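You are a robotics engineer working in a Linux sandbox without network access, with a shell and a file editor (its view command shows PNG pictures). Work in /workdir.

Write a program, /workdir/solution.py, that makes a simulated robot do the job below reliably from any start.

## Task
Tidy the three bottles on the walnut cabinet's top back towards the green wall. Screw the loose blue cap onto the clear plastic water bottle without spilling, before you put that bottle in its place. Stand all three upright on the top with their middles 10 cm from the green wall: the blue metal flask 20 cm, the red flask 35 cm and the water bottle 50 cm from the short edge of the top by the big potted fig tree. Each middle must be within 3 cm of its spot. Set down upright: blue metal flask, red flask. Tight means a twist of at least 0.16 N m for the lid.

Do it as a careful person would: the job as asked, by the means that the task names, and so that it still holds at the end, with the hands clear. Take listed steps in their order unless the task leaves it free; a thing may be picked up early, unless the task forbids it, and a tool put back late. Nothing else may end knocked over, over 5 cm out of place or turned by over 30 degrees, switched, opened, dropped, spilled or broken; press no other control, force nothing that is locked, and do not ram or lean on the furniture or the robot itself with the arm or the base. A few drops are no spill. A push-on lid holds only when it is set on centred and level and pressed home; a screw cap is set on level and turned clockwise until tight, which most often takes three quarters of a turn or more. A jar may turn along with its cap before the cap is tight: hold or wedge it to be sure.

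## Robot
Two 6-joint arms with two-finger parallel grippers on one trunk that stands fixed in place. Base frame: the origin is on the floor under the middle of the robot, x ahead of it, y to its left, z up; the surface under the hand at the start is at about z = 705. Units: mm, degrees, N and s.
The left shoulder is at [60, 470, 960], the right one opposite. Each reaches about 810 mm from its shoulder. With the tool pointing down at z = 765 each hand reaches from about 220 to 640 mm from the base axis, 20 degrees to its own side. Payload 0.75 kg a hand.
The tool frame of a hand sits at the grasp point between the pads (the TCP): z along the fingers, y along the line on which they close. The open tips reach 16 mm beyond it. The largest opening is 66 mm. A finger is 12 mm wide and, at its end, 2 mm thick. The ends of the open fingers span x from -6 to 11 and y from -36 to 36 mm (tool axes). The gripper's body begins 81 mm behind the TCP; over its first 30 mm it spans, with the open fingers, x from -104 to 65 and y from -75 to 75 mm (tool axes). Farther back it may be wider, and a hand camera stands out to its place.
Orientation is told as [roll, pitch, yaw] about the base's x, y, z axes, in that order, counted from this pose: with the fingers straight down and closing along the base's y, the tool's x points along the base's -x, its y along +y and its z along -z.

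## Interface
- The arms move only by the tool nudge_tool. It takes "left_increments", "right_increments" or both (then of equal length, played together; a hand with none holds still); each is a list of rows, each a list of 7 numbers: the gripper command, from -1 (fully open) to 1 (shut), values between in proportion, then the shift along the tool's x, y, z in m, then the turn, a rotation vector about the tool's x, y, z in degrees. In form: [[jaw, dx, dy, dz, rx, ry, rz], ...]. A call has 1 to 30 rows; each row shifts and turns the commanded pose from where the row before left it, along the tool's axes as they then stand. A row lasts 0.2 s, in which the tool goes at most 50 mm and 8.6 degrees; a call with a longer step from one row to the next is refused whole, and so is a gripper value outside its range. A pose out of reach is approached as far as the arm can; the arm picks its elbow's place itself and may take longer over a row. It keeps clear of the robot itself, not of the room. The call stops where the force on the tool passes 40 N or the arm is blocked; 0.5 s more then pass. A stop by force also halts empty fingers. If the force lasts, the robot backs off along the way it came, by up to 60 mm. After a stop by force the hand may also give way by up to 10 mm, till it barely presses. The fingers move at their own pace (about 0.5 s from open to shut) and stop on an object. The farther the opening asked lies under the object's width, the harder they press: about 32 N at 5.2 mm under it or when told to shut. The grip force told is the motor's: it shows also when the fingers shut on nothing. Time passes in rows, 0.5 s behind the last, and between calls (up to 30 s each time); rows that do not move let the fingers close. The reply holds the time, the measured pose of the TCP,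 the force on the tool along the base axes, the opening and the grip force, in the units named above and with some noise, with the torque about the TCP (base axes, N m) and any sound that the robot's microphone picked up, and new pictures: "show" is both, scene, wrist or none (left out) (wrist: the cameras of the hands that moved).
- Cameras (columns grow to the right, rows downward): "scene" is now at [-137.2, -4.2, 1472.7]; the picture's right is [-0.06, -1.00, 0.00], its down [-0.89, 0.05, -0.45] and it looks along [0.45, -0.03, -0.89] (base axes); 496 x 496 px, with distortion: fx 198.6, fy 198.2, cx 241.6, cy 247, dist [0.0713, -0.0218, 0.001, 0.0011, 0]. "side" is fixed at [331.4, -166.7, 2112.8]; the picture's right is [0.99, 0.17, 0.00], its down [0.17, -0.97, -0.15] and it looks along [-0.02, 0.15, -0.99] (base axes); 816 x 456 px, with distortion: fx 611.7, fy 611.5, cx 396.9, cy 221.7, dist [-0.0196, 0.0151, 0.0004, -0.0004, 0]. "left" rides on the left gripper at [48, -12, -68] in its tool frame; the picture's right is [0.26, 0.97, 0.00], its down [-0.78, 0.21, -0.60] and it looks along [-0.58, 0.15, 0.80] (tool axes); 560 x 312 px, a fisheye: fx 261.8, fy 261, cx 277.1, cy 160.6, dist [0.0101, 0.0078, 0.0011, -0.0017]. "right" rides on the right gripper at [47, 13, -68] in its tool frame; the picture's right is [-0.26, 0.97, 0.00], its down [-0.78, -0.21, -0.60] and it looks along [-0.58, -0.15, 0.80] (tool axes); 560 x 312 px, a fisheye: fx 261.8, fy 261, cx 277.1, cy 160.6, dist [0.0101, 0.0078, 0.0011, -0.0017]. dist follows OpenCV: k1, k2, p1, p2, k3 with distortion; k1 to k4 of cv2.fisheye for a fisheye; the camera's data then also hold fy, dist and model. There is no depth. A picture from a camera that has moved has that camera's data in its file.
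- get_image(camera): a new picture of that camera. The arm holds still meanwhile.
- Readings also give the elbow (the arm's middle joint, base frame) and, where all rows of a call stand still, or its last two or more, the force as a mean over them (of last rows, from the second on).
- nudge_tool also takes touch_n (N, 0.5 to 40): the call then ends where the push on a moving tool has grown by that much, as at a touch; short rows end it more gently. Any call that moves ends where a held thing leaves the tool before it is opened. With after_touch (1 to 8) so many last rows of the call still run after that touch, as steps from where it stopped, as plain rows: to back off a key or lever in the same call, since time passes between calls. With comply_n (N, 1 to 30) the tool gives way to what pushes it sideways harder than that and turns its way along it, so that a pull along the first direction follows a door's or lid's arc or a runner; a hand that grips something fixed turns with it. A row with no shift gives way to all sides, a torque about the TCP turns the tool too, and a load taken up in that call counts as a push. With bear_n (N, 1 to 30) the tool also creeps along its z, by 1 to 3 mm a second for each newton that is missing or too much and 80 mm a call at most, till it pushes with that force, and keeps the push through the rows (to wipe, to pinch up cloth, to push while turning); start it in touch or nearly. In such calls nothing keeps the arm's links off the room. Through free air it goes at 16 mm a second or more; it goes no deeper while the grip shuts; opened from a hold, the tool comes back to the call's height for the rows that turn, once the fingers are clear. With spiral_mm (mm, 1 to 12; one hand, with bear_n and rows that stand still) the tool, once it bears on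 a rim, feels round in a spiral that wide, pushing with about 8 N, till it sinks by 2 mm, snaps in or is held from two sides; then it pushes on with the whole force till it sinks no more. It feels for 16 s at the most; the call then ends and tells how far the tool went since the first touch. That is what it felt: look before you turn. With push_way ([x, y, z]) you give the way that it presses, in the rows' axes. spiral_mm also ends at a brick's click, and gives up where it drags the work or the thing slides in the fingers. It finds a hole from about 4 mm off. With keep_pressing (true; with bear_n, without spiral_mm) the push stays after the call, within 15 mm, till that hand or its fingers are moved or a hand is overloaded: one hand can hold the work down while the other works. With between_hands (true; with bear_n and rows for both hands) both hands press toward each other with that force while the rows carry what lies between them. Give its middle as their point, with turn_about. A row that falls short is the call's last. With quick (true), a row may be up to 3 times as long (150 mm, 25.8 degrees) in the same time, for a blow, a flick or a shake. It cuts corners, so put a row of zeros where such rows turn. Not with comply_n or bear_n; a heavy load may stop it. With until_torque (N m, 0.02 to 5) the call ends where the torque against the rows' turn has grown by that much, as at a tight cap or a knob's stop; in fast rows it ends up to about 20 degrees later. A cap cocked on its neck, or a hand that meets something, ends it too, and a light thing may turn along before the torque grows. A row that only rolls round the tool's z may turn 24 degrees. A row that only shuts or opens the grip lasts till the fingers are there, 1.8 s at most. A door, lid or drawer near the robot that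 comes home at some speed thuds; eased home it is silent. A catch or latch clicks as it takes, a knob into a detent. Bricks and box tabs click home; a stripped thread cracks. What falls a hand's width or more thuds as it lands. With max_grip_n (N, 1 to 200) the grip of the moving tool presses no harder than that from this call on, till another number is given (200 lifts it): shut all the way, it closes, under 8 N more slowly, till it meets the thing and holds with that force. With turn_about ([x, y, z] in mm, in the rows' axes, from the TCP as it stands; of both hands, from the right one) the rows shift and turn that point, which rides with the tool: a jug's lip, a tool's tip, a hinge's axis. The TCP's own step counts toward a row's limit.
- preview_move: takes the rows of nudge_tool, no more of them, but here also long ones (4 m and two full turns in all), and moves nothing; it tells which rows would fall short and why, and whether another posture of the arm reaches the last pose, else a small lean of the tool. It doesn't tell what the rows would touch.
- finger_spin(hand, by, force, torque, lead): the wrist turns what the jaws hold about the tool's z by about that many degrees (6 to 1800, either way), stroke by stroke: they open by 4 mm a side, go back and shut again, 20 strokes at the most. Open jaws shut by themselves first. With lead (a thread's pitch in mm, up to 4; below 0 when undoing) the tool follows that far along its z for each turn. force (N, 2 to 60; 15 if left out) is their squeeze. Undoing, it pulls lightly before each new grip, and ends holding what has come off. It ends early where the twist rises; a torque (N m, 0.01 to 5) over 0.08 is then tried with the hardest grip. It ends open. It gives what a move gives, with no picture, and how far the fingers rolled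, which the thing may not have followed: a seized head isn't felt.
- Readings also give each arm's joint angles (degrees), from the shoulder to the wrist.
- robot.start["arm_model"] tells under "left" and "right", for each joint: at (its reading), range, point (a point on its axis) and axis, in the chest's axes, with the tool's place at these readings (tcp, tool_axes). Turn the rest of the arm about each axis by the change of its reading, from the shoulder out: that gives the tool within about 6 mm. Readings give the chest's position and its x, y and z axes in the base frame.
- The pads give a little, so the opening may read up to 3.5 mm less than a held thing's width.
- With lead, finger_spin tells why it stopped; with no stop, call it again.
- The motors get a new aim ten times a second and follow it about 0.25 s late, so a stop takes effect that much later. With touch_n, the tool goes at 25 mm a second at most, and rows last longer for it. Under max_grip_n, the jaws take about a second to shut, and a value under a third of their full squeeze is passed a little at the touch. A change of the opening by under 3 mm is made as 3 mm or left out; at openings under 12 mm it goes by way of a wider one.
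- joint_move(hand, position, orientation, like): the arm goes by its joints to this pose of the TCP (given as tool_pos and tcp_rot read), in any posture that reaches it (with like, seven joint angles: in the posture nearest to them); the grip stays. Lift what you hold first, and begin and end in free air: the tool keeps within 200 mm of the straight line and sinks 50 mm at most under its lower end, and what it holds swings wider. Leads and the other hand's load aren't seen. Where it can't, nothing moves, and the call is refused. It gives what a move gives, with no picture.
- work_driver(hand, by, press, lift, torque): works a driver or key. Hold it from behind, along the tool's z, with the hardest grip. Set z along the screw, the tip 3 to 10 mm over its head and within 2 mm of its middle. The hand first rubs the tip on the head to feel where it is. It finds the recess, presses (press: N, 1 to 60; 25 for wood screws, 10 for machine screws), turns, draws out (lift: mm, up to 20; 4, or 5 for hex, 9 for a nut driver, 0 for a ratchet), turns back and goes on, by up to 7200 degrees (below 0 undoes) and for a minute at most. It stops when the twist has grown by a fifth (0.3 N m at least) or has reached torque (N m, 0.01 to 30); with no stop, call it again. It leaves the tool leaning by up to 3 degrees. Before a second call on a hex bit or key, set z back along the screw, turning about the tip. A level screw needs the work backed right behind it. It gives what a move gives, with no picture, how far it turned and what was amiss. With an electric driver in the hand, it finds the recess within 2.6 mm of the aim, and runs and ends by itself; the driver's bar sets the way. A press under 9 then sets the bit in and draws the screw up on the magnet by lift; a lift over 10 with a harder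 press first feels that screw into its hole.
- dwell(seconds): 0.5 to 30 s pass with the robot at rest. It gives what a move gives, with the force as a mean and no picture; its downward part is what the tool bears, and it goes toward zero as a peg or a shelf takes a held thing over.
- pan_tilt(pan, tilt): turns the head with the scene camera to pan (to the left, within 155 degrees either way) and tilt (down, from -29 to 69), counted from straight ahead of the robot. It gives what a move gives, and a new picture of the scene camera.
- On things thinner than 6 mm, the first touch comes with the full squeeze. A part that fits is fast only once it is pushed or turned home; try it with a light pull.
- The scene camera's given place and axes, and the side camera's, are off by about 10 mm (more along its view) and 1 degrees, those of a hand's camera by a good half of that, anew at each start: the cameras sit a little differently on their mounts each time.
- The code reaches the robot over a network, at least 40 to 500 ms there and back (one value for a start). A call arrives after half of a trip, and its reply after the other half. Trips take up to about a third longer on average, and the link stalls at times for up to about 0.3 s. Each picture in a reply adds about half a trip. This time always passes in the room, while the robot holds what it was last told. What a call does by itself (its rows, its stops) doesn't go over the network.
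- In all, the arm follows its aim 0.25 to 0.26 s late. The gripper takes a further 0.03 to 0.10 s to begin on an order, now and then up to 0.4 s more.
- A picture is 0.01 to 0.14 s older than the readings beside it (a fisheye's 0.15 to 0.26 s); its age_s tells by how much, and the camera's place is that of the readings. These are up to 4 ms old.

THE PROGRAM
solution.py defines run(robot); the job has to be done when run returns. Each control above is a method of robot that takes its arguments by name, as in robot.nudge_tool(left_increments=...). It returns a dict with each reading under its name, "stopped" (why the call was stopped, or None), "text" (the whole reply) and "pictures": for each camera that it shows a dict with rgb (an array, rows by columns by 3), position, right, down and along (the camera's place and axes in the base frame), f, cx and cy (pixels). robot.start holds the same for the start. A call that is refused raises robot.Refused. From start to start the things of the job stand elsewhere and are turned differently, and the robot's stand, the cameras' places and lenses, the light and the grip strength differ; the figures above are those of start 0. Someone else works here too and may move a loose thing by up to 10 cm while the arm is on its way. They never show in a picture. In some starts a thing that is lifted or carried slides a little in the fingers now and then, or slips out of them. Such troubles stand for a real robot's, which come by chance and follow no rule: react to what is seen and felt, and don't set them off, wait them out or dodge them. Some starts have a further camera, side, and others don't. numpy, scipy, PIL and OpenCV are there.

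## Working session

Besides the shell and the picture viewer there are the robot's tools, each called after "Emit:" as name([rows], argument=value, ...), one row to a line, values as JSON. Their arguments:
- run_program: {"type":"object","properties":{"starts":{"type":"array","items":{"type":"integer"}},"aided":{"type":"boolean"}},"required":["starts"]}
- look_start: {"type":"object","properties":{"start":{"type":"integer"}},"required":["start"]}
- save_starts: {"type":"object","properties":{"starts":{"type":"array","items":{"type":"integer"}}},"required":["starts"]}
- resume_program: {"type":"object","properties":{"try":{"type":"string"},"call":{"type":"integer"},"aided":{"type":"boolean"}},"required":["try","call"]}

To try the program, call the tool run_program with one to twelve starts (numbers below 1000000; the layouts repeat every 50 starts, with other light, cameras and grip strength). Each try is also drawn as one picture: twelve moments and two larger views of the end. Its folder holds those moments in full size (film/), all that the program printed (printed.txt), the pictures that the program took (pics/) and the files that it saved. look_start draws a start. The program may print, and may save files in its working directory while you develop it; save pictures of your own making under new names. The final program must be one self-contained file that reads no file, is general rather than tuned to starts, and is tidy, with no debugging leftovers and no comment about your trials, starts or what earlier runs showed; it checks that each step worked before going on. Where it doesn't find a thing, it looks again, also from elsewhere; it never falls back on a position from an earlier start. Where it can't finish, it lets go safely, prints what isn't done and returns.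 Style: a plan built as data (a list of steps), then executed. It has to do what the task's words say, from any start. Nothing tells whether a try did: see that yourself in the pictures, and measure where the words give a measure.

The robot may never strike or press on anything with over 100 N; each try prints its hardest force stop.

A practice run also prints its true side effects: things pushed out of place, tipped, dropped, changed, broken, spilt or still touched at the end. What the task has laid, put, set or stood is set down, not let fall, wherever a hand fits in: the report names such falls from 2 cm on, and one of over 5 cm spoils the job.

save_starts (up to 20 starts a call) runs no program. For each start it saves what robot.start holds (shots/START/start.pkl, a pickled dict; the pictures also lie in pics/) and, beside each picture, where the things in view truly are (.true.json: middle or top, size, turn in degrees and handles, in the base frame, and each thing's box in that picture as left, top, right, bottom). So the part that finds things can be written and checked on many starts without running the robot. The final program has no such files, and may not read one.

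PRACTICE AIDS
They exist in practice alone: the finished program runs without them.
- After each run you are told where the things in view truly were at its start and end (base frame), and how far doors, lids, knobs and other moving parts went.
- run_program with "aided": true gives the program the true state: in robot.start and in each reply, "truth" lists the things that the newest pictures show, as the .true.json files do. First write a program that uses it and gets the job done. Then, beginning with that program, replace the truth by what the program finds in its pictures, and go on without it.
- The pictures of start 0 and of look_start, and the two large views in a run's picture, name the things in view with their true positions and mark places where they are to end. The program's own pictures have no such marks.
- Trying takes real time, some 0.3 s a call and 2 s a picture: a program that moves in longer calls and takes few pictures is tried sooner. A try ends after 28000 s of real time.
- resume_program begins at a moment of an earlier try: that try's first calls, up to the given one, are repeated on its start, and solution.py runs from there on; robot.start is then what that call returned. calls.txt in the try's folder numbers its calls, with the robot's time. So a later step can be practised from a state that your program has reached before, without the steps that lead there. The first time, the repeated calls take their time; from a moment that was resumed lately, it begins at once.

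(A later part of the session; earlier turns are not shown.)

```bash
cd /workdir && cat src/70_job.py src/75_carry.py
```

```text
# ---------------------------------------------------------------- moving about and looking

REST_POSES = {"left": ((240, 430, 1090), (-60, 80, 0)), "right": ((240, -430, 1090), (60, 80, 0))}
LOOKOUTS = [("right", (300, -230, 1020), (20, 100, 0)), ("left", (300, 200, 1020), (-20, 100, 0)),
            ("right", (330, -60, 1020), (50, 95, 0)), ("left", (330, 30, 1020), (-50, 95, 0)),
            ("right", (330, -300, 1020), (-30, 100, 0))]


class Workplace:
    """Both arms and what is known about the room."""

    def __init__(self, robot):
        self.robot = robot
        self.left, self.right = self.arms = [Arm(robot, side) for side in ("left", "right")]
        self.room = None
        self.loose = [BLUE, RED, BOTTLE, CAP]       # what stands on the top by itself
        self.head = None        # correction of the head camera's given place

    def other(self, arm):
        return self.right if arm is self.left else self.left

    def gap(self, arm, q, but=(), opening=None, room=None):
        """Least clearance of an arm at sets of joint angles, to the room and the other arm."""
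        middles, radii = arm_hull(arm.links, q, opening or arm.opening)
        idle, idle_radii = (room or self.room).hand or self.other(arm).hull()
        to_idle = cdist(middles.reshape(-1, 3), idle) - np.maximum(idle_radii, 10)
        to_idle = (to_idle.min(1).reshape(middles.shape[:-1]) - radii).min(-1)
        return np.minimum((room or self.room).clearance(middles, radii, but), to_idle)

    def rest_q(self, arm):
        tcp, angles = REST_POSES[arm.side]
        return arm.links.solve(np.array(tcp, float), aim(*angles), 1)

    def travel(self, arm, goal):
        """Take an arm through free air to joint angles, by the shortest of some ways that keeps clear."""
        start, rest = arm.q, self.rest_q(arm)
        needed = min(25.0, *(self.gap(arm, np.array([start, goal])) - 4))
        raised = np.array([0, -1.0, 0, 0, 0, 0])
        detours = [[], [rest]]
        if start[4] * goal[4] < 0:      # the wrist bends over to its other side only in the arm's plane
            detours = [[np.array([waist, -15, 115, 0, np.copysign(14, q[4]), 0]) + arm.offsets for q in (start, goal)]
                       for waist in (min(start, goal, key=lambda q: q[4])[0], rest[0])]
        for vias, lift in product(detours, (0, 6, 12, 20)):
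            path = np.array([start, start + lift * raised, *vias, goal + lift * raised, goal])
            if self.gap(arm, np.linspace(path[:-1], path[1:], 16)).min() >= needed:
                arm.follow(path[1:], trust=0)
                if np.abs(arm.q - goal).max() > 8:
                    raise Trouble(f"the {arm.side} arm did not get where it was sent")
                return
        raise Trouble(f"there is no free way for the {arm.side} arm")

    def rest(self, arm):
        if np.abs(arm.q - self.rest_q(arm)).max() > 4:
            self.travel(arm, self.rest_q(arm))

    def head_view(self):
        view = View(self.robot.get_image(camera="scene")["pictures"]["scene"]).nudged(self.head)
        view.cover(block((-100, PLATE_FRONT), (-550, 550), (PLATE_TOP, PLATE_TOP), (2, 2, 1))[[0, 1, 3, 2]], 1)
        for arm in self.arms:
            view.cover_balls(*arm.hull())
        return view

    def find_room(self):
        """Draw the arms back and find the wall and the short edge with the head camera."""
        for arm in self.arms:
            arm.grip(Arm.FULL_OPENING)
            arm.follow(self.rest_q(arm), trust=0)
        for pan, tilt in ((0, 48), (15, 55), (-10, 40)):
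            view = View(self.robot.pan_tilt(pan=pan, tilt=tilt)["pictures"]["scene"])
            self.room = rough_room(view)
            if self.room:
                return view
        raise Trouble("the wall and the top's short edge were not found")

    def find_mount(self, arm):
        """Find where the hand camera sits, from the fingers in front of the wall."""
        inward = -1 if arm is self.left else 1
        for distance, heading, pitch in ((240, 30, 50), (210, 45, 40), (260, 20, 35)):
            tcp = at((self.room.corner[0] - distance, -inward * 150), 1100)
            self.travel(arm, arm.reach(tcp, aim(inward * heading, pitch)))
            fitted = fit_mount(arm.picture(), arm.opening)
            if fitted:
                arm.mount = fitted[0].eye, fitted[0].axes
                return fitted[1]
        raise Trouble(f"the {arm.side} fingers were not found in their camera")

    def calibrate(self):
        """Learn where the hands and the cameras truly are, relative to the wall and the top."""
        head_view = self.find_room()
        sightings, covariances = [], {}
        for arm in self.arms:
            covariances[arm] = self.find_mount(arm)
            for tcp, angles in SIGHTING_POSES[arm.side]:
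                q = arm.reach(tcp, aim(*angles))
                if self.gap(arm, q) > 25:
                    self.travel(arm, q)
                    sightings.append((arm, arm.read_q, room_borders(arm.view())))
            self.rest(arm)
        self.room, good = calibrate(self.arms, sightings, covariances, self.room)
        print('DEV', self.room.corner, self.room.yaw, good.values(), [a.offsets for a in self.arms])
        if min(good.get(arm, 0) for arm in self.arms) < 8:
            raise Trouble("the hand cameras did not see enough of the room's edges")
        self.head = place_by_edges(head_view, self.room)

    def survey(self):
        """With the arms at rest, find the things on the top; look from elsewhere for any that do not show."""
        for arm in self.arms:
            self.rest(arm)
        views, known = [self.head_view(), self.left.view(), self.right.view()], self.room.things
        lookouts = iter(LOOKOUTS)
        while True:
            found = {name: search(views, name, self.room) for name in self.loose}
            print('DEV survey', {name: (foot[:2].round().tolist(), round(float(score), 2)) for name, (foot, score) in found.items()})
            missing = [name for name, (_, score) in found.items() if score < 0.4]
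            self.room.things = {name: known[name] if name in known and apart(known[name], foot) < 12 else foot[:2]
                                for name, (foot, score) in found.items() if name not in missing}
            side, tcp, angles = next(lookouts, (None,) * 3)
            if not missing or not side:
                break
            arm = getattr(self, side)
            self.travel(arm, arm.reach(tcp, aim(*angles)))
            views.append(arm.view())
            self.rest(arm)
        if missing:
            raise Trouble(f"the {missing[0]} was not found")

    def glance(self, arm):
        """Make sure that nothing has been moved since the last survey."""
        views = [self.head_view(), arm.view()]
        for name, xy in self.room.things.items():
            here = best_place(views, name, around(self.room.foot(xy), 12, 3), 6)[1]
            foot, there = best_place(views, name, around(self.room.foot(xy), 112, 4), 6)
            print('DEV glance', name, round(here, 2), round(there, 2), round(apart(foot, xy)), end='; ')
            if here < -0.15 or (there > max(here, 0.2) + 0.25 and apart(foot, xy) > 18):
                raise Trouble(f"the {name} is not where it was")

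    def sight(self, arm, name, shape, foot):
        """The exact foot of a thing close in front of the hand."""
        exact = measure([arm.view()], shape, foot)
        print('DEV sight #%d' % len(self.robot.log), name, exact)
        if exact is None:
            raise Trouble(f"the {name} is not in front of the {arm.side} hand")
        self.room.things[name] = exact[:2]
        return exact


# ---------------------------------------------------------------- picking up, carrying and setting down

LIFT = 15.0                     # things are carried this high above the top
SAFE_Z = TABLE_Z + 262.0        # from this height of the TCP on, the fingers are above everything


@dataclass
class Grasp:
    """How a thing is taken."""
    shape: str          # the outline by which it is measured
    height: float       # of the point on its axis that is gripped
    contact: tuple      # that point in the tool's axes
    overshoot: float    # how much farther forward the fingers come down, where their gap is wider
    standoff: float     # distance from which it is measured
    opening: float
    width: float        # the opening when it is held
    weight: float
    pitches: tuple

    def tcp(self, foot, axes):
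        tcp = foot + self.height * UP - axes @ self.contact
        lowest = (tcp + axes @ [9, 0, 16])[..., 2]
        return at(tcp, tcp[..., 2] + np.maximum(foot[..., 2] + 2.5 - lowest, 0))

    def poses(self, foot, axes):
        """The TCP on the way in: clear above, measuring and gripping."""
        tcp = self.tcp(foot, axes)
        look = tcp - self.standoff * axes[..., 2]
        return at(look, np.maximum(look[..., 2], SAFE_Z)), look, tcp


GRASPS = {name: Grasp(name, 177, (7.5, 0, -5), 11, 100, 66, 63, 5.0, (58, 50, 44)) for name in (BLUE, RED)}
GRASPS[RING] = Grasp(RING, 202, (0, 0, 8), 0, 55, 52, 27, 3.5, (90, 75, 62, 50))
GRASPS[CAPPED] = Grasp(CAPPED, 209, (0, 0, 9), 0, 55, 52, 30, 3.5, (90, 75, 62, 50))
GRASPS[CAP] = Grasp(CAP, 9, (0, 0, 10), 0, 55, 46, 30, 0.0, (90, 75, 62))


@dataclass
class Carry:
    """A planned move of a thing: its foot and the tool's axes along the way."""
    arm: Arm
    name: str
    grasp: Grasp
    feet: np.ndarray
    axes: np.ndarray


class Handler(Workplace):
    """Moves things about on the top."""

    def grasp_of(self, name):
        if name == BOTTLE:
            return GRASPS[RING if CAP in self.loose else CAPPED]
        return GRASPS[name]

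    def best_heading(self, arm, name, xy, pitch, room=None):
        """The heading with which to take or leave a thing at xy, its merit and its clearance."""
        grasp, foot = self.grasp_of(name), self.room.foot(xy)
        swing = np.arange(-160.0, 161, 8) if pitch > 60 else np.arange(-64.0, 65, 8)
        headings = bearing(foot - arm.links.shoulder) + swing
        axes = aim(headings, pitch)
        q = arm.links.solve(np.array(grasp.poses(foot, axes)), axes, 1)
        usable = arm.links.within(q).all(0) & (np.abs(q[..., 3]) < 80).all(0)
        if not usable.any():
            return None, -np.inf, -np.inf
        gaps = self.gap(arm, q[:, usable], [name], grasp.opening, room).min(0)
        merits = np.minimum(gaps, 35) - np.abs(swing[usable]) * (0.03 if pitch == 90 else 0.12)
        return headings[usable][merits.argmax()], merits.max(), gaps[merits.argmax()]

    def routes(self, name, start, end):
        """Some ways across the top that keep a carried thing off the others, the best first."""
        vias = np.vstack([(start + end) / 2, self.room.spots(20)])
        ways = np.concatenate([np.linspace(start, vias, 12, endpoint=False), np.linspace(vias, end, 13)]).swapaxes(0, 1)
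        room = self.room.elbow_room(name, ways)
        spare = np.minimum(room - np.minimum(room[:, :1], room[:, -1:]).clip(max=25), 0).min(1)
        shortfall = np.minimum(room - 40, 0).mean(1)
        cost = apart(start, vias) + apart(vias, end) - 4 * shortfall
        return [ways[k] for k in np.argsort(cost) if spare[k] > -3][:60:3]

    def plan_carry(self, name, end):
        """The best way to move a thing to a place, or None."""
        grasp, start = self.grasp_of(name), self.room.things[name]
        options = []
        for arm, pitch in product(self.arms, grasp.pitches):
            (first, *at_start), (last, *at_end) = (self.best_heading(arm, name, xy, pitch) for xy in (start, end))
            merit, gap = np.minimum(at_start, at_end)
            if gap > 8:
                stretch = max(apart(xy, arm.links.shoulder) for xy in (start, end))
                options.append((merit - 3 * grasp.pitches.index(pitch) - stretch / 25, gap, arm, pitch, first, last))
        ways = self.routes(name, start, end)
        for (_, gap, arm, pitch, first, last), way in product(sorted(options, key=lambda o: -o[0]), ways):
            radial = bearing(at(way, 0) - arm.links.shoulder)
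            axes = aim(radial + np.linspace(first - radial[0], last - radial[-1], len(way)), pitch)
            feet = self.room.foot(way)
            q = arm.links.solve(grasp.tcp(feet, axes) + LIFT * UP, axes, 1)
            if arm.links.within(q, 4).all() and self.gap(arm, q, [name], grasp.width).min() > min(gap, 15) - 2:
                print('DEV plan', name, arm.side, 'pitch', pitch, 'headings', round(first), round(last), 'gap', round(gap), 'via', way[12], 'to', end)
                return Carry(arm, name, grasp, feet, axes)
        return None

    def pick(self, arm, name, axes):
        """Grip a thing where it stands; gives its foot in the tool's axes."""
        grasp, foot = self.grasp_of(name), self.room.foot(self.room.things[name])
        arm.grip(grasp.opening)
        self.travel(arm, arm.reach(grasp.poses(foot, axes)[0], axes))
        self.glance(arm)
        arm.glide(grasp.poses(foot, axes)[1], axes, 25)
        foot = self.sight(arm, name, grasp.shape, foot)
        forward = grasp.overshoot * unit(axes[:, 2] * [1, 1, 0])
        hover = at(grasp.tcp(foot, axes) + forward, foot[2] + HEIGHT[name] + 30)
        arm.glide(hover + 8 * UP, axes, within=2.5)
        arm.glide(hover, axes, 5, within=1.2)
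        again = self.sight(arm, name, grasp.shape, foot)
        if apart(again, foot) > 5:
            raise Trouble(f"the {name} has moved")
        tcp = grasp.tcp((foot + again) / 2, axes)
        if not (arm.descend(tcp + forward + 1.5 * grasp.overshoot * UP, axes, 10, 6) and arm.descend(tcp, axes, 10, 6)):
            raise Trouble(f"the fingers did not get round the {name}")
        arm.grip(0)
        print('DEV grip', arm.opening, arm.tcp - tcp)
        held = arm.axes.T @ (foot - arm.tcp)
        self.check_hold(arm, name, held)
        return held

    def check_hold(self, arm, name, held):
        """Make sure that a thing is still in the hand and, if it is a flask, has not slid down."""
        if abs(arm.opening - self.grasp_of(name).width) > 5:
            raise Trouble(f"the {name} is not in the {arm.side} hand")
        if name in (BLUE, RED):
            view = arm.view()
            mark = outline(("near", name, RADIUS[name], HEIGHT[name] - 12), arm.tcp + arm.axes @ held, view.eye)
            coloured = sample(view.colours[name].astype(np.float32), view.project(mark[:10]))
            print('DEV mark #%d' % (len(self.robot.log) - 1), coloured)
            if np.mean(coloured < 0.5) > 0.75:
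                raise Trouble(f"the {name} has slid in the {arm.side} hand")

    def set_down(self, arm, height):
        """Lower what the hand holds, which should land with the TCP at `height`, until the top bears it."""
        axes, tcp, landed = arm.axes, arm.tcp, False
        for depth in np.arange(height - 6, height - 31, -5):
            before = arm.tcp[2]
            arm.follow(arm.line(at(tcp, depth), axes), 4, trust=0)
            print('DEV   set', depth - height, arm.tcp - at(tcp, height), arm.reading('force'))
            landed = before - arm.tcp[2] < 2 and arm.tcp[2] - depth > 6
            if landed:
                break
        arm.load = 0.0
        arm.relax()
        return landed

    def let_go(self, arm, opening):
        """Open the fingers and rise clear of the things."""
        arm.grip(opening)
        tcp, axes = arm.tcp, arm.axes
        if tcp[2] < SAFE_Z - 10:
            arm.glide(tcp + 25 * UP, axes, 8)
            arm.glide(at(tcp, max(SAFE_Z - 10, tcp[2] + 35)), axes, 20)

    def move(self, carry):
        """Carry a thing just above the top to its new place and set it down there."""
        arm, name, grasp = carry.arm, carry.name, carry.grasp
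        held = self.pick(arm, name, carry.axes[0])
        origin = arm.tcp + arm.axes @ held
        fade = np.linspace(1, 0, len(carry.feet))[:, None]
        feet = at(carry.feet + fade * (origin - carry.feet[0]), origin[2])
        tcps = feet - carry.axes @ held
        lead, arm.load = arm.lead.copy(), grasp.weight
        arm.glide(tcps[0] + LIFT * UP, carry.axes[0], 5, within=4)
        print('DEV lifted', arm.tcp - tcps[0], arm.opening, arm.lead - lead)
        legs = int(np.linalg.norm(np.diff(feet, axis=0), axis=1).sum() / 35) + 1
        for leg in np.array_split(np.arange(1, len(feet)), legs):
            self.check_hold(arm, name, held)
            arm.follow(arm.reach(tcps[leg] + LIFT * UP, carry.axes[leg]), 12)
            print('DEV leg', arm.tcp - tcps[leg[-1]], arm.opening, arm.reading('force'))
        arm.glide(tcps[-1] + LIFT * UP, carry.axes[-1], 5, within=2.5)
        self.check_hold(arm, name, held)
        if not self.set_down(arm, tcps[-1, 2]):
            raise Trouble(f"the {name} did not meet the top")
        self.room.things[name] = (arm.tcp + arm.axes @ held)[:2]
        arm.lead = lead
        self.let_go(arm, grasp.opening)
```

```bash
cd /workdir && cat src/78_room.py src/80_cap.py dev/log.py dev/x3.py dev/x7.py dev/plansim.py dev/new.py
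```

```text
# ---------------------------------------------------------------- making room

HOLD_Z, HOLD_PITCH = TABLE_Z + 158.0, 3.0       # the left hand holds the bottle's shoulder from the side
ABOVE_HOLD_Z = TABLE_Z + 310.0


@dataclass
class Station:
    """A place to cap the bottle, the left hand's heading and balls there, and what has to move first."""
    xy: np.ndarray
    heading: float
    hand: tuple
    to_move: list
    cost: float


class Arranger(Handler):
    """Decides what goes where."""

    def cap_gap(self, xy, bottle, hand):
        """Clearance for taking the cap at xy from above, while the left hand holds the bottle."""
        return self.best_heading(self.right, CAP, xy, 90, replace(self.room.having(BOTTLE, bottle), hand=hand))[2]

    def stations(self):
        """Places where the bottle can be held and capped, those that take the fewest moves first."""
        room, left, right = self.room, self.left.links, self.right.links
        bare, now = replace(room, things={}), room.things[BOTTLE]
        spots = np.vstack([now, room.spots(20)])
        moved = apart(spots, now) > 0
        down = aim(bearing(room.foot(spots) - right.shoulder), 90)
        usable = right.within(right.solve(at(spots, SAFE_Z + 15), down, 1)) & (apart(spots, right.shoulder) < 550 + 15 * ~moved)
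        usable &= (bare.elbow_room(BOTTLE, spots) > 20 + 10 * moved) & (room.from_wall(spots) > 130 + 10 * moved)
        for name, distance in ((BLUE, 110), (RED, 110), (BOTTLE, 55)):
            usable &= apart(spots, room.goal(name)) > distance + 10 * moved
        stations = []
        for xy, to_move in zip(spots[usable], moved[usable]):
            swing = np.arange(-40.0, 41, 4)
            headings = bearing(room.foot(xy) - left.shoulder) + swing
            q = left.solve(np.array([[at(xy, HOLD_Z)], [at(xy, ABOVE_HOLD_Z)]]), aim(headings, HOLD_PITCH), -1)
            within = left.within(q).all(0) & (np.abs(q[..., 3]) < 70).all(0)
            middles, radii = arm_hull(left, np.nan_to_num(q[0]), Arm.FULL_OPENING)
            needed = 24 if to_move else 15
            gaps = np.array([bare.having(name, room.things[name]).clearance(middles, radii) for name in (BLUE, RED)])
            gaps = np.minimum(gaps, [[apart(xy, room.things[name]) - 70] for name in (BLUE, RED)])
            free = bare.clearance(middles, radii)
            least = np.minimum(np.where(gaps < needed, 40, gaps).min(0), free).clip(max=40)
            costs = np.where(within & (free > needed), (gaps < needed).sum(0) - least / 60 + np.abs(swing) / 200, np.inf)
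            k = costs.argmin()
            if np.isfinite(costs[k]):
                names = [name for name, gap in zip((BLUE, RED), gaps[:, k]) if gap < needed] + [BOTTLE] * int(to_move)
                cost = costs[k] + 0.8 * to_move + apart(xy, now) / 800
                stations.append(Station(xy, headings[k], (middles[k], radii), names, cost))
        stations = sorted(stations, key=lambda station: station.cost)[:60]
        for station in stations:
            gap = self.cap_gap(room.things[CAP], station.xy, station.hand)
            if gap < (20 if station.to_move else 12):
                station.to_move.insert(0, CAP)
                station.cost += 0.8
            station.cost -= np.clip(gap, 20, 35) / 100
        return sorted(stations, key=lambda station: station.cost)

    def plan_parking(self, name, suits):
        """A move of a thing to a near place that suits and is out of the way of the row; or None."""
        room = self.room
        spots = room.spots(20)
        spots = spots[(room.elbow_room(name, spots) > 32) & suits(spots)]
        cost = apart(spots, room.things[name]) - 2 * room.elbow_room(name, spots).clip(max=70)
        for other in FROM_EDGE:
            distance = apart(spots, room.goal(other))
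            cost += 1000 * (distance < 65) if other == name else 3 * np.maximum(130 - distance, 0)
        carries = (self.plan_carry(name, spot) for spot in spots[np.argsort(cost)][:40:2])
        return next(filter(None, carries), None)

    def plan_clearing(self, name, station):
        """A move that brings the bottle to a station or takes another thing out of its way; or None."""
        if name == BOTTLE:
            return self.plan_carry(name, station.xy) if self.room.elbow_room(name, station.xy) > 20 else None

        def suits(spots):
            if name == CAP:
                return np.array([self.cap_gap(spot, station.xy, station.hand) > 28 for spot in spots], bool)
            middles, radii = station.hand
            low = middles[:, 2] - radii < TABLE_Z + HEIGHT[name] + 35
            gaps = (cdist(spots, middles[low, :2]) - radii[low]).min(1) - RADIUS[name]
            return (gaps > 35) & (apart(spots, station.xy) > 115) & (apart(spots, self.room.things[CAP]) > 150)

        return self.plan_parking(name, suits)

    def next_for_capping(self):
        """The best station and the next move towards it; no move if all is ready."""
        for station in self.stations()[:24]:
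            carries = (self.plan_clearing(name, station) for name in station.to_move)
            carry = next(filter(None, carries), None)
            if carry or not station.to_move:
                print('DEV station', station.xy, round(station.heading), station.to_move, round(station.cost, 2))
                return station, carry
        raise Trouble("there is no room to hold the bottle for capping")

    def make_room(self):
        """Move things until the bottle can be held and capped; gives the station."""
        for _ in range(6):
            station, carry = self.next_for_capping()
            if not carry:
                return station
            self.move(carry)
            self.survey()
        raise Trouble("there is no room to hold the bottle for capping")

    def next_for_placing(self, name):
        """The move of a thing to its spot, or else of another thing that is in its way."""
        room, goal = self.room, self.room.goal(name)
        carry = self.plan_carry(name, goal) if room.elbow_room(name, goal) > 15 else None
        ends = np.array([room.things[name], goal])
        others = sorted(set(room.things) - {name}, key=lambda other: apart(ends, room.things[other]).min())
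        carries = (self.plan_parking(other, lambda spots: cdist(spots, ends).min(1) > 150) for other in others)
        carry = carry or next(filter(None, carries), None)
        if not carry:
            raise Trouble(f"there is no way to bring the {name} to its spot")
        return carry


# ---------------------------------------------------------------- capping

NECK_TOP = 213.0            # heights above the bottle's foot: of its mouth,
CAP_HEIGHT_WHEN_SET = 206.5     # and of the cap's lower rim when it rests on the thread
THREAD_PITCH = 4.0


class Capper(Arranger):
    """Screws the cap on with the right hand while the left one holds the bottle."""

    def take_hold(self, station):
        """Grip the bottle's shoulder from the side."""
        left, axes, foot = self.left, aim(station.heading, HOLD_PITCH), self.room.foot(station.xy)
        self.rest(self.right)
        left.grip(Arm.FULL_OPENING)
        self.travel(left, left.links.solve(at(foot, ABOVE_HOLD_Z), axes, -1))
        self.glance(left)
        left.glide(at(foot, HOLD_Z + 75), axes, within=3)
        foot = from_the_side(left.view(), foot, (RING_HEIGHT - 9, RING_HEIGHT + 9))
        print('DEV side foot #%d' % len(self.robot.log), foot, station.xy)
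        if foot is None:
            raise Trouble("the bottle is not in front of the left hand")
        if not left.descend(at(foot, HOLD_Z), axes, 15, 6):
            raise Trouble("the fingers did not get round the bottle")
        left.glide(at(foot, HOLD_Z), axes, 5, within=1.2)
        left.grip(0)
        print('DEV hold', left.opening, left.tcp - at(foot, HOLD_Z), left.reading('force'))
        left.relax()
        self.room.things[BOTTLE] = foot[:2]
        if not 25 < left.opening < 63:
            raise Trouble("the bottle is not in the left hand")

    def over_neck(self):
        """Tool axes for the right hand above the bottle, with its wrist wound back."""
        return aim(bearing(self.room.foot(self.room.things[BOTTLE]) - self.right.links.shoulder), 90, -150)

    def fetch_cap(self):
        """Take the cap from above and lift it clear; gives its foot in the tool's axes."""
        right = self.right
        heading, _, gap = self.best_heading(right, CAP, self.room.things[CAP], 90)
        if gap < 5:
            raise Trouble("there is no room to take the cap")
        held = self.pick(right, CAP, aim(heading, 90))
        right.glide(right.tcp + LIFT * UP, right.axes, 5)
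        self.check_hold(right, CAP, held)
        right.glide(at(right.tcp, SAFE_Z + 15), right.axes, 25)
        return held

    def cap_and_neck(self, held, foot, reach, free_height):
        """From one picture: the held cap's foot in the right tool's axes, and the bottle's foot or None."""
        right = self.right
        self.check_hold(right, CAP, held)
        view = right.view()
        cap = measure([view], CAP, right.tcp + right.axes @ held, 5)
        if cap is None:
            raise Trouble("the cap does not sit well in the right hand")
        view.cover(cap + RADIUS[CAP] * level(np.arange(0, 360, 30)), 2)
        return right.axes.T @ (cap - right.tcp), measure([view], RING, foot, reach, free_height)

    def seat_cap(self, held):
        """Set the cap onto the neck, with light tries round the spot where it is seen to fit.

        Gives the cap's foot in the tool's axes and the bottle's foot.
        """
        right, axes, foot = self.right, self.over_neck(), self.room.foot(self.room.things[BOTTLE])
        self.travel(right, right.reach(at(foot, SAFE_Z + 18), axes))
        held, foot = self.cap_and_neck(held, foot, 16, 2.0)
        print('DEV far #%d' % (len(self.robot.log) - 1), held, foot)
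        if foot is None:
            raise Trouble("the bottle's neck is not under the right hand")

        def tcp(height, offset):
            return foot + offset + height * UP - axes @ held

        offsets = around(np.zeros(3), 4, 0.25)
        chance = np.exp(-np.sum(offsets ** 2, 1) / 3)
        offset, drift = np.zeros(3), np.zeros(3)
        right.glide(tcp(NECK_TOP + 15, offset), axes, 10)
        for _ in range(16):
            right.glide(tcp(NECK_TOP + 7, offset), axes, 4, within=1.5)
            held, seen = self.cap_and_neck(held, foot, 5, 0.2)
            foot = foot if seen is None else seen
            offset = offsets[((cdist(offsets, offsets) < 0.9) @ chance).argmax()]
            right.glide(tcp(NECK_TOP + 3, offset - drift), axes, 2, within=0.5)
            print('DEV hover #%d' % (len(self.robot.log) - 1), seen, 'offset', offset, 'drift', drift, 'at', right.tcp - tcp(0, 0))
            for height in (NECK_TOP - 4, NECK_TOP - 10):
                right.follow(right.line(tcp(height, offset - drift), axes), 2, trust=0)
                print('DEV   peck', right.tcp - tcp(0, 0), right.reading('force'))
            if right.tcp[2] < tcp((NECK_TOP + CAP_HEIGHT_WHEN_SET) / 2, offset)[2]:
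                return held, foot
            held, seen = self.cap_and_neck(held, foot, 5, 0.2)
            cap = right.tcp + right.axes @ held
            landed = at(cap - (foot if seen is None else seen), 0)
            print('DEV   landed #%d' % (len(self.robot.log) - 1), landed, held, seen)
            chance[apart(offsets, landed) < 1.1] *= 0.15
            drift = np.clip(drift + 0.5 * (landed - offset), -2, 2)
            foot = at(foot, foot[2] + np.clip(cap[2] - NECK_TOP - foot[2], -1, 1))
            right.glide(right.tcp + 5 * UP, axes, 4)
        raise Trouble("the cap does not go onto the neck")


import pickle, time, os, sys, copy, traceback
np.set_printoptions(precision=1, suppress=True, linewidth=200)
class Logged:
    def __init__(s, robot): s._r = robot; s.start = robot.start; s.Refused = robot.Refused; s.log = [('start', {}, dict(robot.start))]; s.states = {}
    def __getattr__(s, name):
        def call(**k):
            r = getattr(s._r, name)(**k); s.log.append((name, k, dict(r))); return r
        return call
    def save(s): pickle.dump(s.log, open('log.pkl', 'wb')); pickle.dump(s.states, open('states.pkl', 'wb'))
def extra(r): return [l for l in r['text'].split('\n') if not l.startswith(('left_', 'right_', 'chest', 'head', 't:')) and 'joints allow' not in l]
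def checkpoint(w, tag):
    d = {k: v for k, v in w.__dict__.items() if k not in ('robot', 'left', 'right', 'arms', 'room')}
    S = dict(w=d, room=(w.room.corner, w.room.yaw, w.room.things), arms=[{k: v for k, v in a.__dict__.items() if k not in ('robot', 'links', 'reply')} for a in w.arms])
    n = len(w.robot.log) - 1; w.robot.states[n] = copy.deepcopy(S); print('\nCHECKPOINT', n, tag, 't', w.robot.log[-1][2].get('t'))
def restore(cls, robot, run, n):
    L = pickle.load(open(f'/workdir/runs/{run}/log.pkl', 'rb')); robot.log = L[:n + 1]; robot.start = L[0][2]; w = cls(robot)
    if os.path.exists(f'/workdir/runs/{run}/states.pkl'): S = pickle.load(open(f'/workdir/runs/{run}/states.pkl', 'rb'))[n]
    else:
        O = pickle.load(open(f'/workdir/runs/{run}/state.pkl', 'rb')); assert O['n'] - 1 == n, O['n']
        S = dict(w=dict(head=O['head']), room=(*O['room'], O['things']), arms=[dict(zip(('offsets', 'mount', 'command', 'lead', 'jaw'), a)) for a in O['arms']])
    w.__dict__.update(S['w']); w.room = Room(*S['room']); last = [r for _, _, r in robot.log if 'left_tool_pos' in r][-1]
    for a, d in zip(w.arms, S['arms']): a.__dict__.update(d); a.note({k: v for k, v in last.items() if k != 'pictures'})
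    return w
def truths(w, *names):
    r = w.robot.get_image(camera='scene')
    return [(t['name'], t['centre'], t['yaw'], t['tilt']) for t in r.get('truth', []) if t['name'] in (names or ('lid', 'water bottle', 'vacuum flask'))]
def _wrap(cls, name):
    old = getattr(cls, name)
    def new(s, *a, **k):
        r = old(s, *a, **k); checkpoint(s, name); return r
    setattr(cls, name, new)
_wrap(Workplace, 'survey')
def run(robot):
    robot = Logged(robot)
    try:
        w = restore(Capper, robot, '014_start0', 48)
        st = w.make_room(); checkpoint(w, 'room'); print(truths(w))
        w.take_hold(st); checkpoint(w, 'hold'); print(truths(w))
        foot = w.find_neck(); w.foot = foot; checkpoint(w, 'neck')
        held = w.fetch_cap(); print(truths(w))
        r = w.right; axes = w.over_neck()
        w.travel(r, r.reach(at(foot, SAFE_Z + 15), axes))
        w.held = w.cap_in_hand(held); print(truths(w), r.tcp); checkpoint(w, 'over')
    finally:
        robot.save()
def run(robot):
    robot = Logged(robot)
    try:
        w = restore(Capper, robot, '018_start0', 170); r = w.right
        held, foot = w.seat_cap(w.held); w.held = held; w.foot = foot; checkpoint(w, 'seated')
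        def tl(tag):
            r.send([np.zeros(6)], 'wrist'); T = {t['name']: t for t in r.reply['truth']}; b, l = T.get('water bottle'), T.get('lid')
            print(tag, '#%d' % (len(robot.log) - 1), 'cap', r.tcp + r.axes @ held - foot, 'Fz', r.reading('force')[2], 'Mz', r.reading('moment')[2], 'q6 %.1f lag %.1f' % (r.q[5], turn_vector(r.read_pose[1].T @ r.command[1])[2]), 'B', b and (b['centre'], b['yaw'], b['tilt']), 'L', l and (l['centre'], l['yaw'], l['tilt']), extra(r.reply))
        tl('seated')
        while r.q[5] < 160:
            st = r.send([np.r_[0, 0, 4e-3 * 5 / 360, 0, 0, 5]] * (5 if r.q[5] < 60 else 1)); tl('turn')
            if st or turn_vector(r.read_pose[1].T @ r.command[1])[2] > 6: print(st); break
        checkpoint(w, 'tight')
    finally:
        robot.save()
exec(open('/workdir/dev/new.py').read())
import time, io, contextlib, sys
def mk(i,cls=Arranger):
    l=LAY[i]; w=cls(Fake(load(0))); w.room=Room(np.array([l['wx'],l['ey'],705.]),0,{n:np.array(l[k],float)[:2] for n,k in KEY.items()})
    for a in w.arms: a.read_q=w.rest_q(a)
    return w
def sim(w):
    out=[]
    def mv(c): out.append('%s>%s(%s%d)'%(KEY[c.name],c.feet[-1,:2].round().astype(int).tolist(),c.arm.side[0],round(np.degrees(np.arcsin(-c.axes[0][2,2]))))); w.room.things[c.name]=c.feet[-1,:2]
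    w.move=mv
    try:
        st=w.make_room(); out.append('CAP h%d g%d c%d'%(st.heading,w.room.clearance(*st.hand,but=[BOTTLE]),w.cap_gap(w.room.things[CAP],st.xy,st.hand))); w.loose.remove(CAP); del w.room.things[CAP]
        for n in (BLUE,RED,BOTTLE):
            for k in range(4):
                c=w.next_for_placing(n)
                if c.name==n: out.append(KEY[n]+'(%s%d)'%(c.arm.side[0],round(np.degrees(np.arcsin(-c.axes[0][2,2]))))); w.room.things[n]=c.feet[-1,:2]; break
                mv(c)
    except Trouble as e: out.append('TROUBLE '+str(e))
    return ' '.join(out)
if __name__=='__main__':
  for i in map(int,sys.argv[1:]) if sys.argv[1:] else range(40):
    t=time.time()
    with contextlib.redirect_stdout(io.StringIO()): o=sim(mk(i))
    print(i,'%.0fs'%(time.time()-t),o,flush=True)
exec(open('/workdir/dev/lib.py').read())
for f in sorted(glob.glob('/workdir/src/[1-8]*.py')): exec(compile(open(f).read(),f,'exec'))
LAY=pickle.load(open('/workdir/dev/layouts.pkl','rb')); LAY[31].update(wx=600,ey=400)
def tool_view(r,h,pic=None):
    v=View(pic or r['pictures'][h]); p,R=pose(r,h); return v.placed(R.T@(v.eye-p),R.T@v.axes)
class Fake:
    def __init__(s,start): s.start=start
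def runlog(run): return pickle.load(open(f'/workdir/runs/{run}/log.pkl','rb'))
def survey(run):
    L=runlog(run); S=pickle.load(open(f'/workdir/runs/{run}/state.pkl','rb')); w=Workplace(Fake(L[0][2])); w.room=Room(*S['room']); w.head=S['head']
    class R:
        def get_image(s,camera): return L[-3][2]
    w.robot=R(); V=[w.head_view()]
    for a,sa,l in zip(w.arms,S['arms'],L[-2:]): a.offsets,a.mount=sa[:2]; a.note(l[2]); V.append(a.view())
    return w,V
def show(v,curves=(),pts=(),scale=1.,crop=None):
    im=(255*(np.clip(v.image,0,255)/255.)**.7); im[~v.free]=im[~v.free]*.6+[60,0,0]; im=cv2.resize(im.astype(np.uint8),None,fx=scale,fy=scale,interpolation=cv2.INTER_CUBIC)
    for U,c in [(v.project(P),(255,255,0)) for P in curves]+[(U,(255,0,255)) for U in pts]:
        for u in (np.asarray(U).reshape(-1,2)+.5)*scale-.5:
            x,y=np.round(u).astype(int)
            if 0<=x<im.shape[1] and 0<=y<im.shape[0]: im[max(y-(scale>1.5),0):y+1,max(x-(scale>1.5),0):x+1]=c
    if crop: im=im[int(crop[1]*scale):int(crop[3]*scale),int(crop[0]*scale):int(crop[2]*scale)]
    return im
def sheet(ims,cols,out='/tmp/m.png'):
    h=max(i.shape[0] for i in ims); w=max(i.shape[1] for i in ims); W=np.zeros((h*((len(ims)+cols-1)//cols),w*cols,3),np.uint8)
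    for k,i in enumerate(ims): W[k//cols*h:k//cols*h+i.shape[0],k%cols*w:k%cols*w+i.shape[1]]=i
    Image.fromarray(W).save(out)
KEY={BLUE:'blue',RED:'red',BOTTLE:'bottle',CAP:'cap'}
def masks(v,scale=1.,crop=None):
    im=np.zeros(v.image.shape); im[v.wall]=(0,70,40); im[v.wood]=(70,50,20)
    for k,c in (('black',(255,255,0)),('clear',(200,200,200)),('ring',(0,255,255)),(BLUE,(60,110,170)),(RED,(255,0,0)),(CAP,(0,0,255))): im[v.colours[k]]=c
    im[~v.free]*=.5; im=cv2.resize(im.astype(np.uint8),None,fx=scale,fy=scale,interpolation=cv2.INTER_NEAREST)
    return im[int(crop[1]*scale):int(crop[3]*scale),int(crop[0]*scale):int(crop[2]*scale)] if crop else im
def armview(run,n,h,ck=None):
    L=run if isinstance(run,list) else runlog(run)
    S=ck or pickle.load(open(f'/workdir/runs/{run}/states.pkl','rb')); S=S[max(S)] if 'arms' not in S else S
    a=Arm(Fake(L[0][2]),h); d=S['arms'][h=='right']; a.offsets,a.mount=d['offsets'],d['mount']; a.note(L[n][2]); return a,a.view()
def crop_at(v,P,curves=(),pts=(),half=70,scale=3.):
    u=v.project(P); x=int(np.clip(u[0]-half,0,560-2*half)); y=int(np.clip(u[1]-half,0,312-2*half)); return show(v,curves,pts,scale,(x,y,x+2*half,y+2*half))
```

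```bash
cd /workdir && ls runs | tail -12 && ls runs/022_start0 && tail -40 runs/022_start0/printed.txt | cut -c1-330
```

```text
013_start28
013_start31
013_start6
014_start0
015_start0
016_start0
017_start0
018_start0
019_start0
020_start0
021_start0
022_start0
calls.txt
film
film.png
log.pkl
pics
printed.txt
solution.py
states.pkl
DEV measure cap [0.68] 56 62 [0.18, 0.15, 0.31]; DEV measure neck ring [0.88] 65 72 [0.25, 0.13, 1.04]; DEV far #172 [ 1.2 -0.9 18.4] [368.1 -84.1 705.1]
DEV measure cap [0.69] 45 45 [0.27, 0.16, 0.35]; DEV measure neck ring [0.41] 34 37 [0.14, 0.21, 0.2]; DEV hover #182 [367.9 -84.9 705.2] offset [0. 0. 0.] drift [0. 0. 0.] at [  0.4  -0.1 216.2]
DEV   peck [ -0.2   1.  204.8] [10.6 14.9  3.2]
DEV   peck [ -0.5   0.6 205.1] [-1.8  0.8  0.6]

CHECKPOINT 184 seated t 307.5
seated #185 cap [ -0.4   0.7 205.1] Fz -1.0 Mz 0.02 q6 -149.9 lag -0.0 B ([363.0, -87.0, 812.0], -89.0, 0) L ([363.0, -88.0, 918.0], 90.0, 0) []
turn #187 cap [ -0.3   0.6 205. ] Fz 4.1 Mz 0.02 q6 -124.9 lag 0.0 B ([363.0, -87.0, 812.0], -89.0, 0) L ([363.0, -88.0, 918.0], 65.0, 0) []
turn #189 cap [ -0.5   0.2 204.8] Fz -0.1 Mz 0.06 q6 -100.3 lag 0.4 B ([362.0, -88.0, 812.0], -90.0, 1) L ([362.0, -89.0, 918.0], 41.0, 0) []
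turn #191 cap [ -0.5  -0.1 204.5] Fz 5.0 Mz 0.06 q6 -74.9 lag 0.0 B ([361.0, -88.0, 812.0], -90.0, 1) L ([362.0, -89.0, 917.0], 15.0, 1) []
turn #193 cap [ -0.7  -0.6 204. ] Fz 4.0 Mz 0.05 q6 -50.1 lag 0.3 B ([361.0, -88.0, 812.0], -90.0, 1) L ([361.0, -89.0, 917.0], -9.0, 1) []
turn #195 cap [ -0.7  -1.2 203.7] Fz 4.0 Mz 0.06 q6 -25.3 lag 0.4 B ([361.0, -89.0, 812.0], -90.0, 1) L ([360.0, -90.0, 917.0], -34.0, 1) []
turn #197 cap [ -1.2  -1.9 203.6] Fz 0.5 Mz 0.1 q6 0.1 lag 0.1 B ([360.0, -89.0, 812.0], -90.0, 1) L ([360.0, -90.0, 917.0], -59.0, 1) []
turn #199 cap [ -1.4  -2.3 203.4] Fz -0.8 Mz 0.11 q6 24.9 lag 0.2 B ([360.0, -89.0, 812.0], -90.0, 0) L ([360.0, -90.0, 916.0], -84.0, 0) []
turn #201 cap [ -1.3  -2.3 202.8] Fz 5.2 Mz -0.01 q6 50.2 lag -0.1 B ([361.0, -89.0, 812.0], -90.0, 0) L ([360.0, -89.0, 916.0], -109.0, 0) []
turn #203 cap [ -1.4  -2.2 202.5] Fz 1.4 Mz 0.04 q6 75.0 lag 0.1 B ([361.0, -89.0, 812.0], -90.0, 0) L ([361.0, -89.0, 916.0], -134.0, 0) []
turn #205 cap [ -1.4  -2.2 202.5] Fz 2.9 Mz 0.05 q6 79.9 lag 0.2 B ([361.0, -88.0, 812.0], -90.0, 0) L ([361.0, -89.0, 916.0], -139.0, 0) []
turn #207 cap [ -1.4  -2.  202.4] Fz 1.8 Mz 0.06 q6 85.0 lag 0.0 B ([361.0, -88.0, 812.0], -90.0, 0) L ([361.0, -89.0, 915.0], -144.0, 0) []
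turn #209 cap [ -1.1  -2.  202.4] Fz 7.1 Mz 0.01 q6 90.2 lag -0.2 B ([361.0, -88.0, 812.0], -90.0, 0) L ([361.0, -88.0, 915.0], -149.0, 0) []
turn #211 cap [ -1.1  -1.9 202.3] Fz 3.1 Mz 0.09 q6 94.8 lag 0.1 B ([361.0, -88.0, 812.0], -90.0, 0) L ([361.0, -88.0, 915.0], -153.0, 0) []
turn #213 cap [ -1.1  -1.9 202.3] Fz 2.5 Mz 0.19 q6 99.6 lag 0.3 B ([361.0, -88.0, 812.0], -90.0, 0) L ([361.0, -88.0, 915.0], -158.0, 0) []
turn #215 cap [ -1.   -1.7 202.2] Fz 4.4 Mz 0.2 q6 104.4 lag 0.5 B ([362.0, -88.0, 812.0], -90.0, 0) L ([361.0, -88.0, 915.0], -163.0, 0) []
turn #217 cap [ -1.   -1.7 202.1] Fz 7.8 Mz 0.21 q6 109.5 lag 0.4 B ([362.0, -88.0, 812.0], -90.0, 0) L ([362.0, -88.0, 915.0], -168.0, 0) []
turn #219 cap [ -1.1  -1.6 202.1] Fz 2.5 Mz 0.33 q6 113.8 lag 1.1 B ([362.0, -88.0, 812.0], -90.0, 0) L ([362.0, -88.0, 915.0], -172.0, 0) []
turn #221 cap [ -1.   -1.5 202. ] Fz 6.2 Mz 0.27 q6 119.1 lag 0.9 B ([362.0, -88.0, 812.0], -90.0, 0) L ([362.0, -88.0, 915.0], -177.0, 0) []
turn #223 cap [ -1.1  -1.4 202. ] Fz 2.0 Mz 0.4 q6 123.8 lag 1.2 B ([362.0, -88.0, 812.0], -90.0, 0) L ([362.0, -88.0, 915.0], 179.0, 0) []
turn #225 cap [ -1.7  -0.5 202. ] Fz 5.0 Mz 0.46 q6 128.3 lag 1.8 B ([362.0, -88.0, 811.0], -91.0, 0) L ([362.0, -88.0, 915.0], 178.0, 0) []
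turn #227 cap [ -1.8   0.2 202. ] Fz 6.5 Mz 0.63 q6 132.6 lag 2.7 B ([362.0, -88.0, 811.0], -92.0, 0) L ([361.0, -88.0, 915.0], 177.0, 0) []
turn #229 cap [ -2.3   0.8 202. ] Fz 0.3 Mz 0.59 q6 137.7 lag 2.5 B ([361.0, -88.0, 812.0], -94.0, 0) L ([361.0, -88.0, 915.0], 175.0, 0) []
turn #231 cap [ -2.5   1.2 202.1] Fz -1.7 Mz 0.69 q6 142.5 lag 2.7 B ([361.0, -88.0, 812.0], -98.0, 0) L ([361.0, -88.0, 915.0], 171.0, 0) []
turn #233 cap [ -3.    1.8 202.2] Fz 3.0 Mz 0.83 q6 146.9 lag 3.6 B ([360.0, -88.0, 812.0], -98.0, 0) L ([360.0, -88.0, 915.0], 170.0, 0) []
turn #235 cap [ -3.2   2.7 202.2] Fz 0.5 Mz 0.63 q6 152.8 lag 2.6 B ([360.0, -88.0, 812.0], -99.0, 1) L ([359.0, -89.0, 915.0], 170.0, 0) []
turn #237 cap [ -3.1   3.2 202.3] Fz -0.8 Mz 0.67 q6 157.6 lag 2.8 B ([359.0, -89.0, 812.0], -99.0, 1) L ([359.0, -90.0, 915.0], 170.0, 1) []
turn #239 cap [ -2.9   3.6 202.2] Fz 1.9 Mz 0.75 q6 162.5 lag 2.9 B ([358.0, -89.0, 812.0], -99.0, 1) L ([358.0, -90.0, 915.0], 169.0, 1) []

CHECKPOINT 239 tight t 359.4
```

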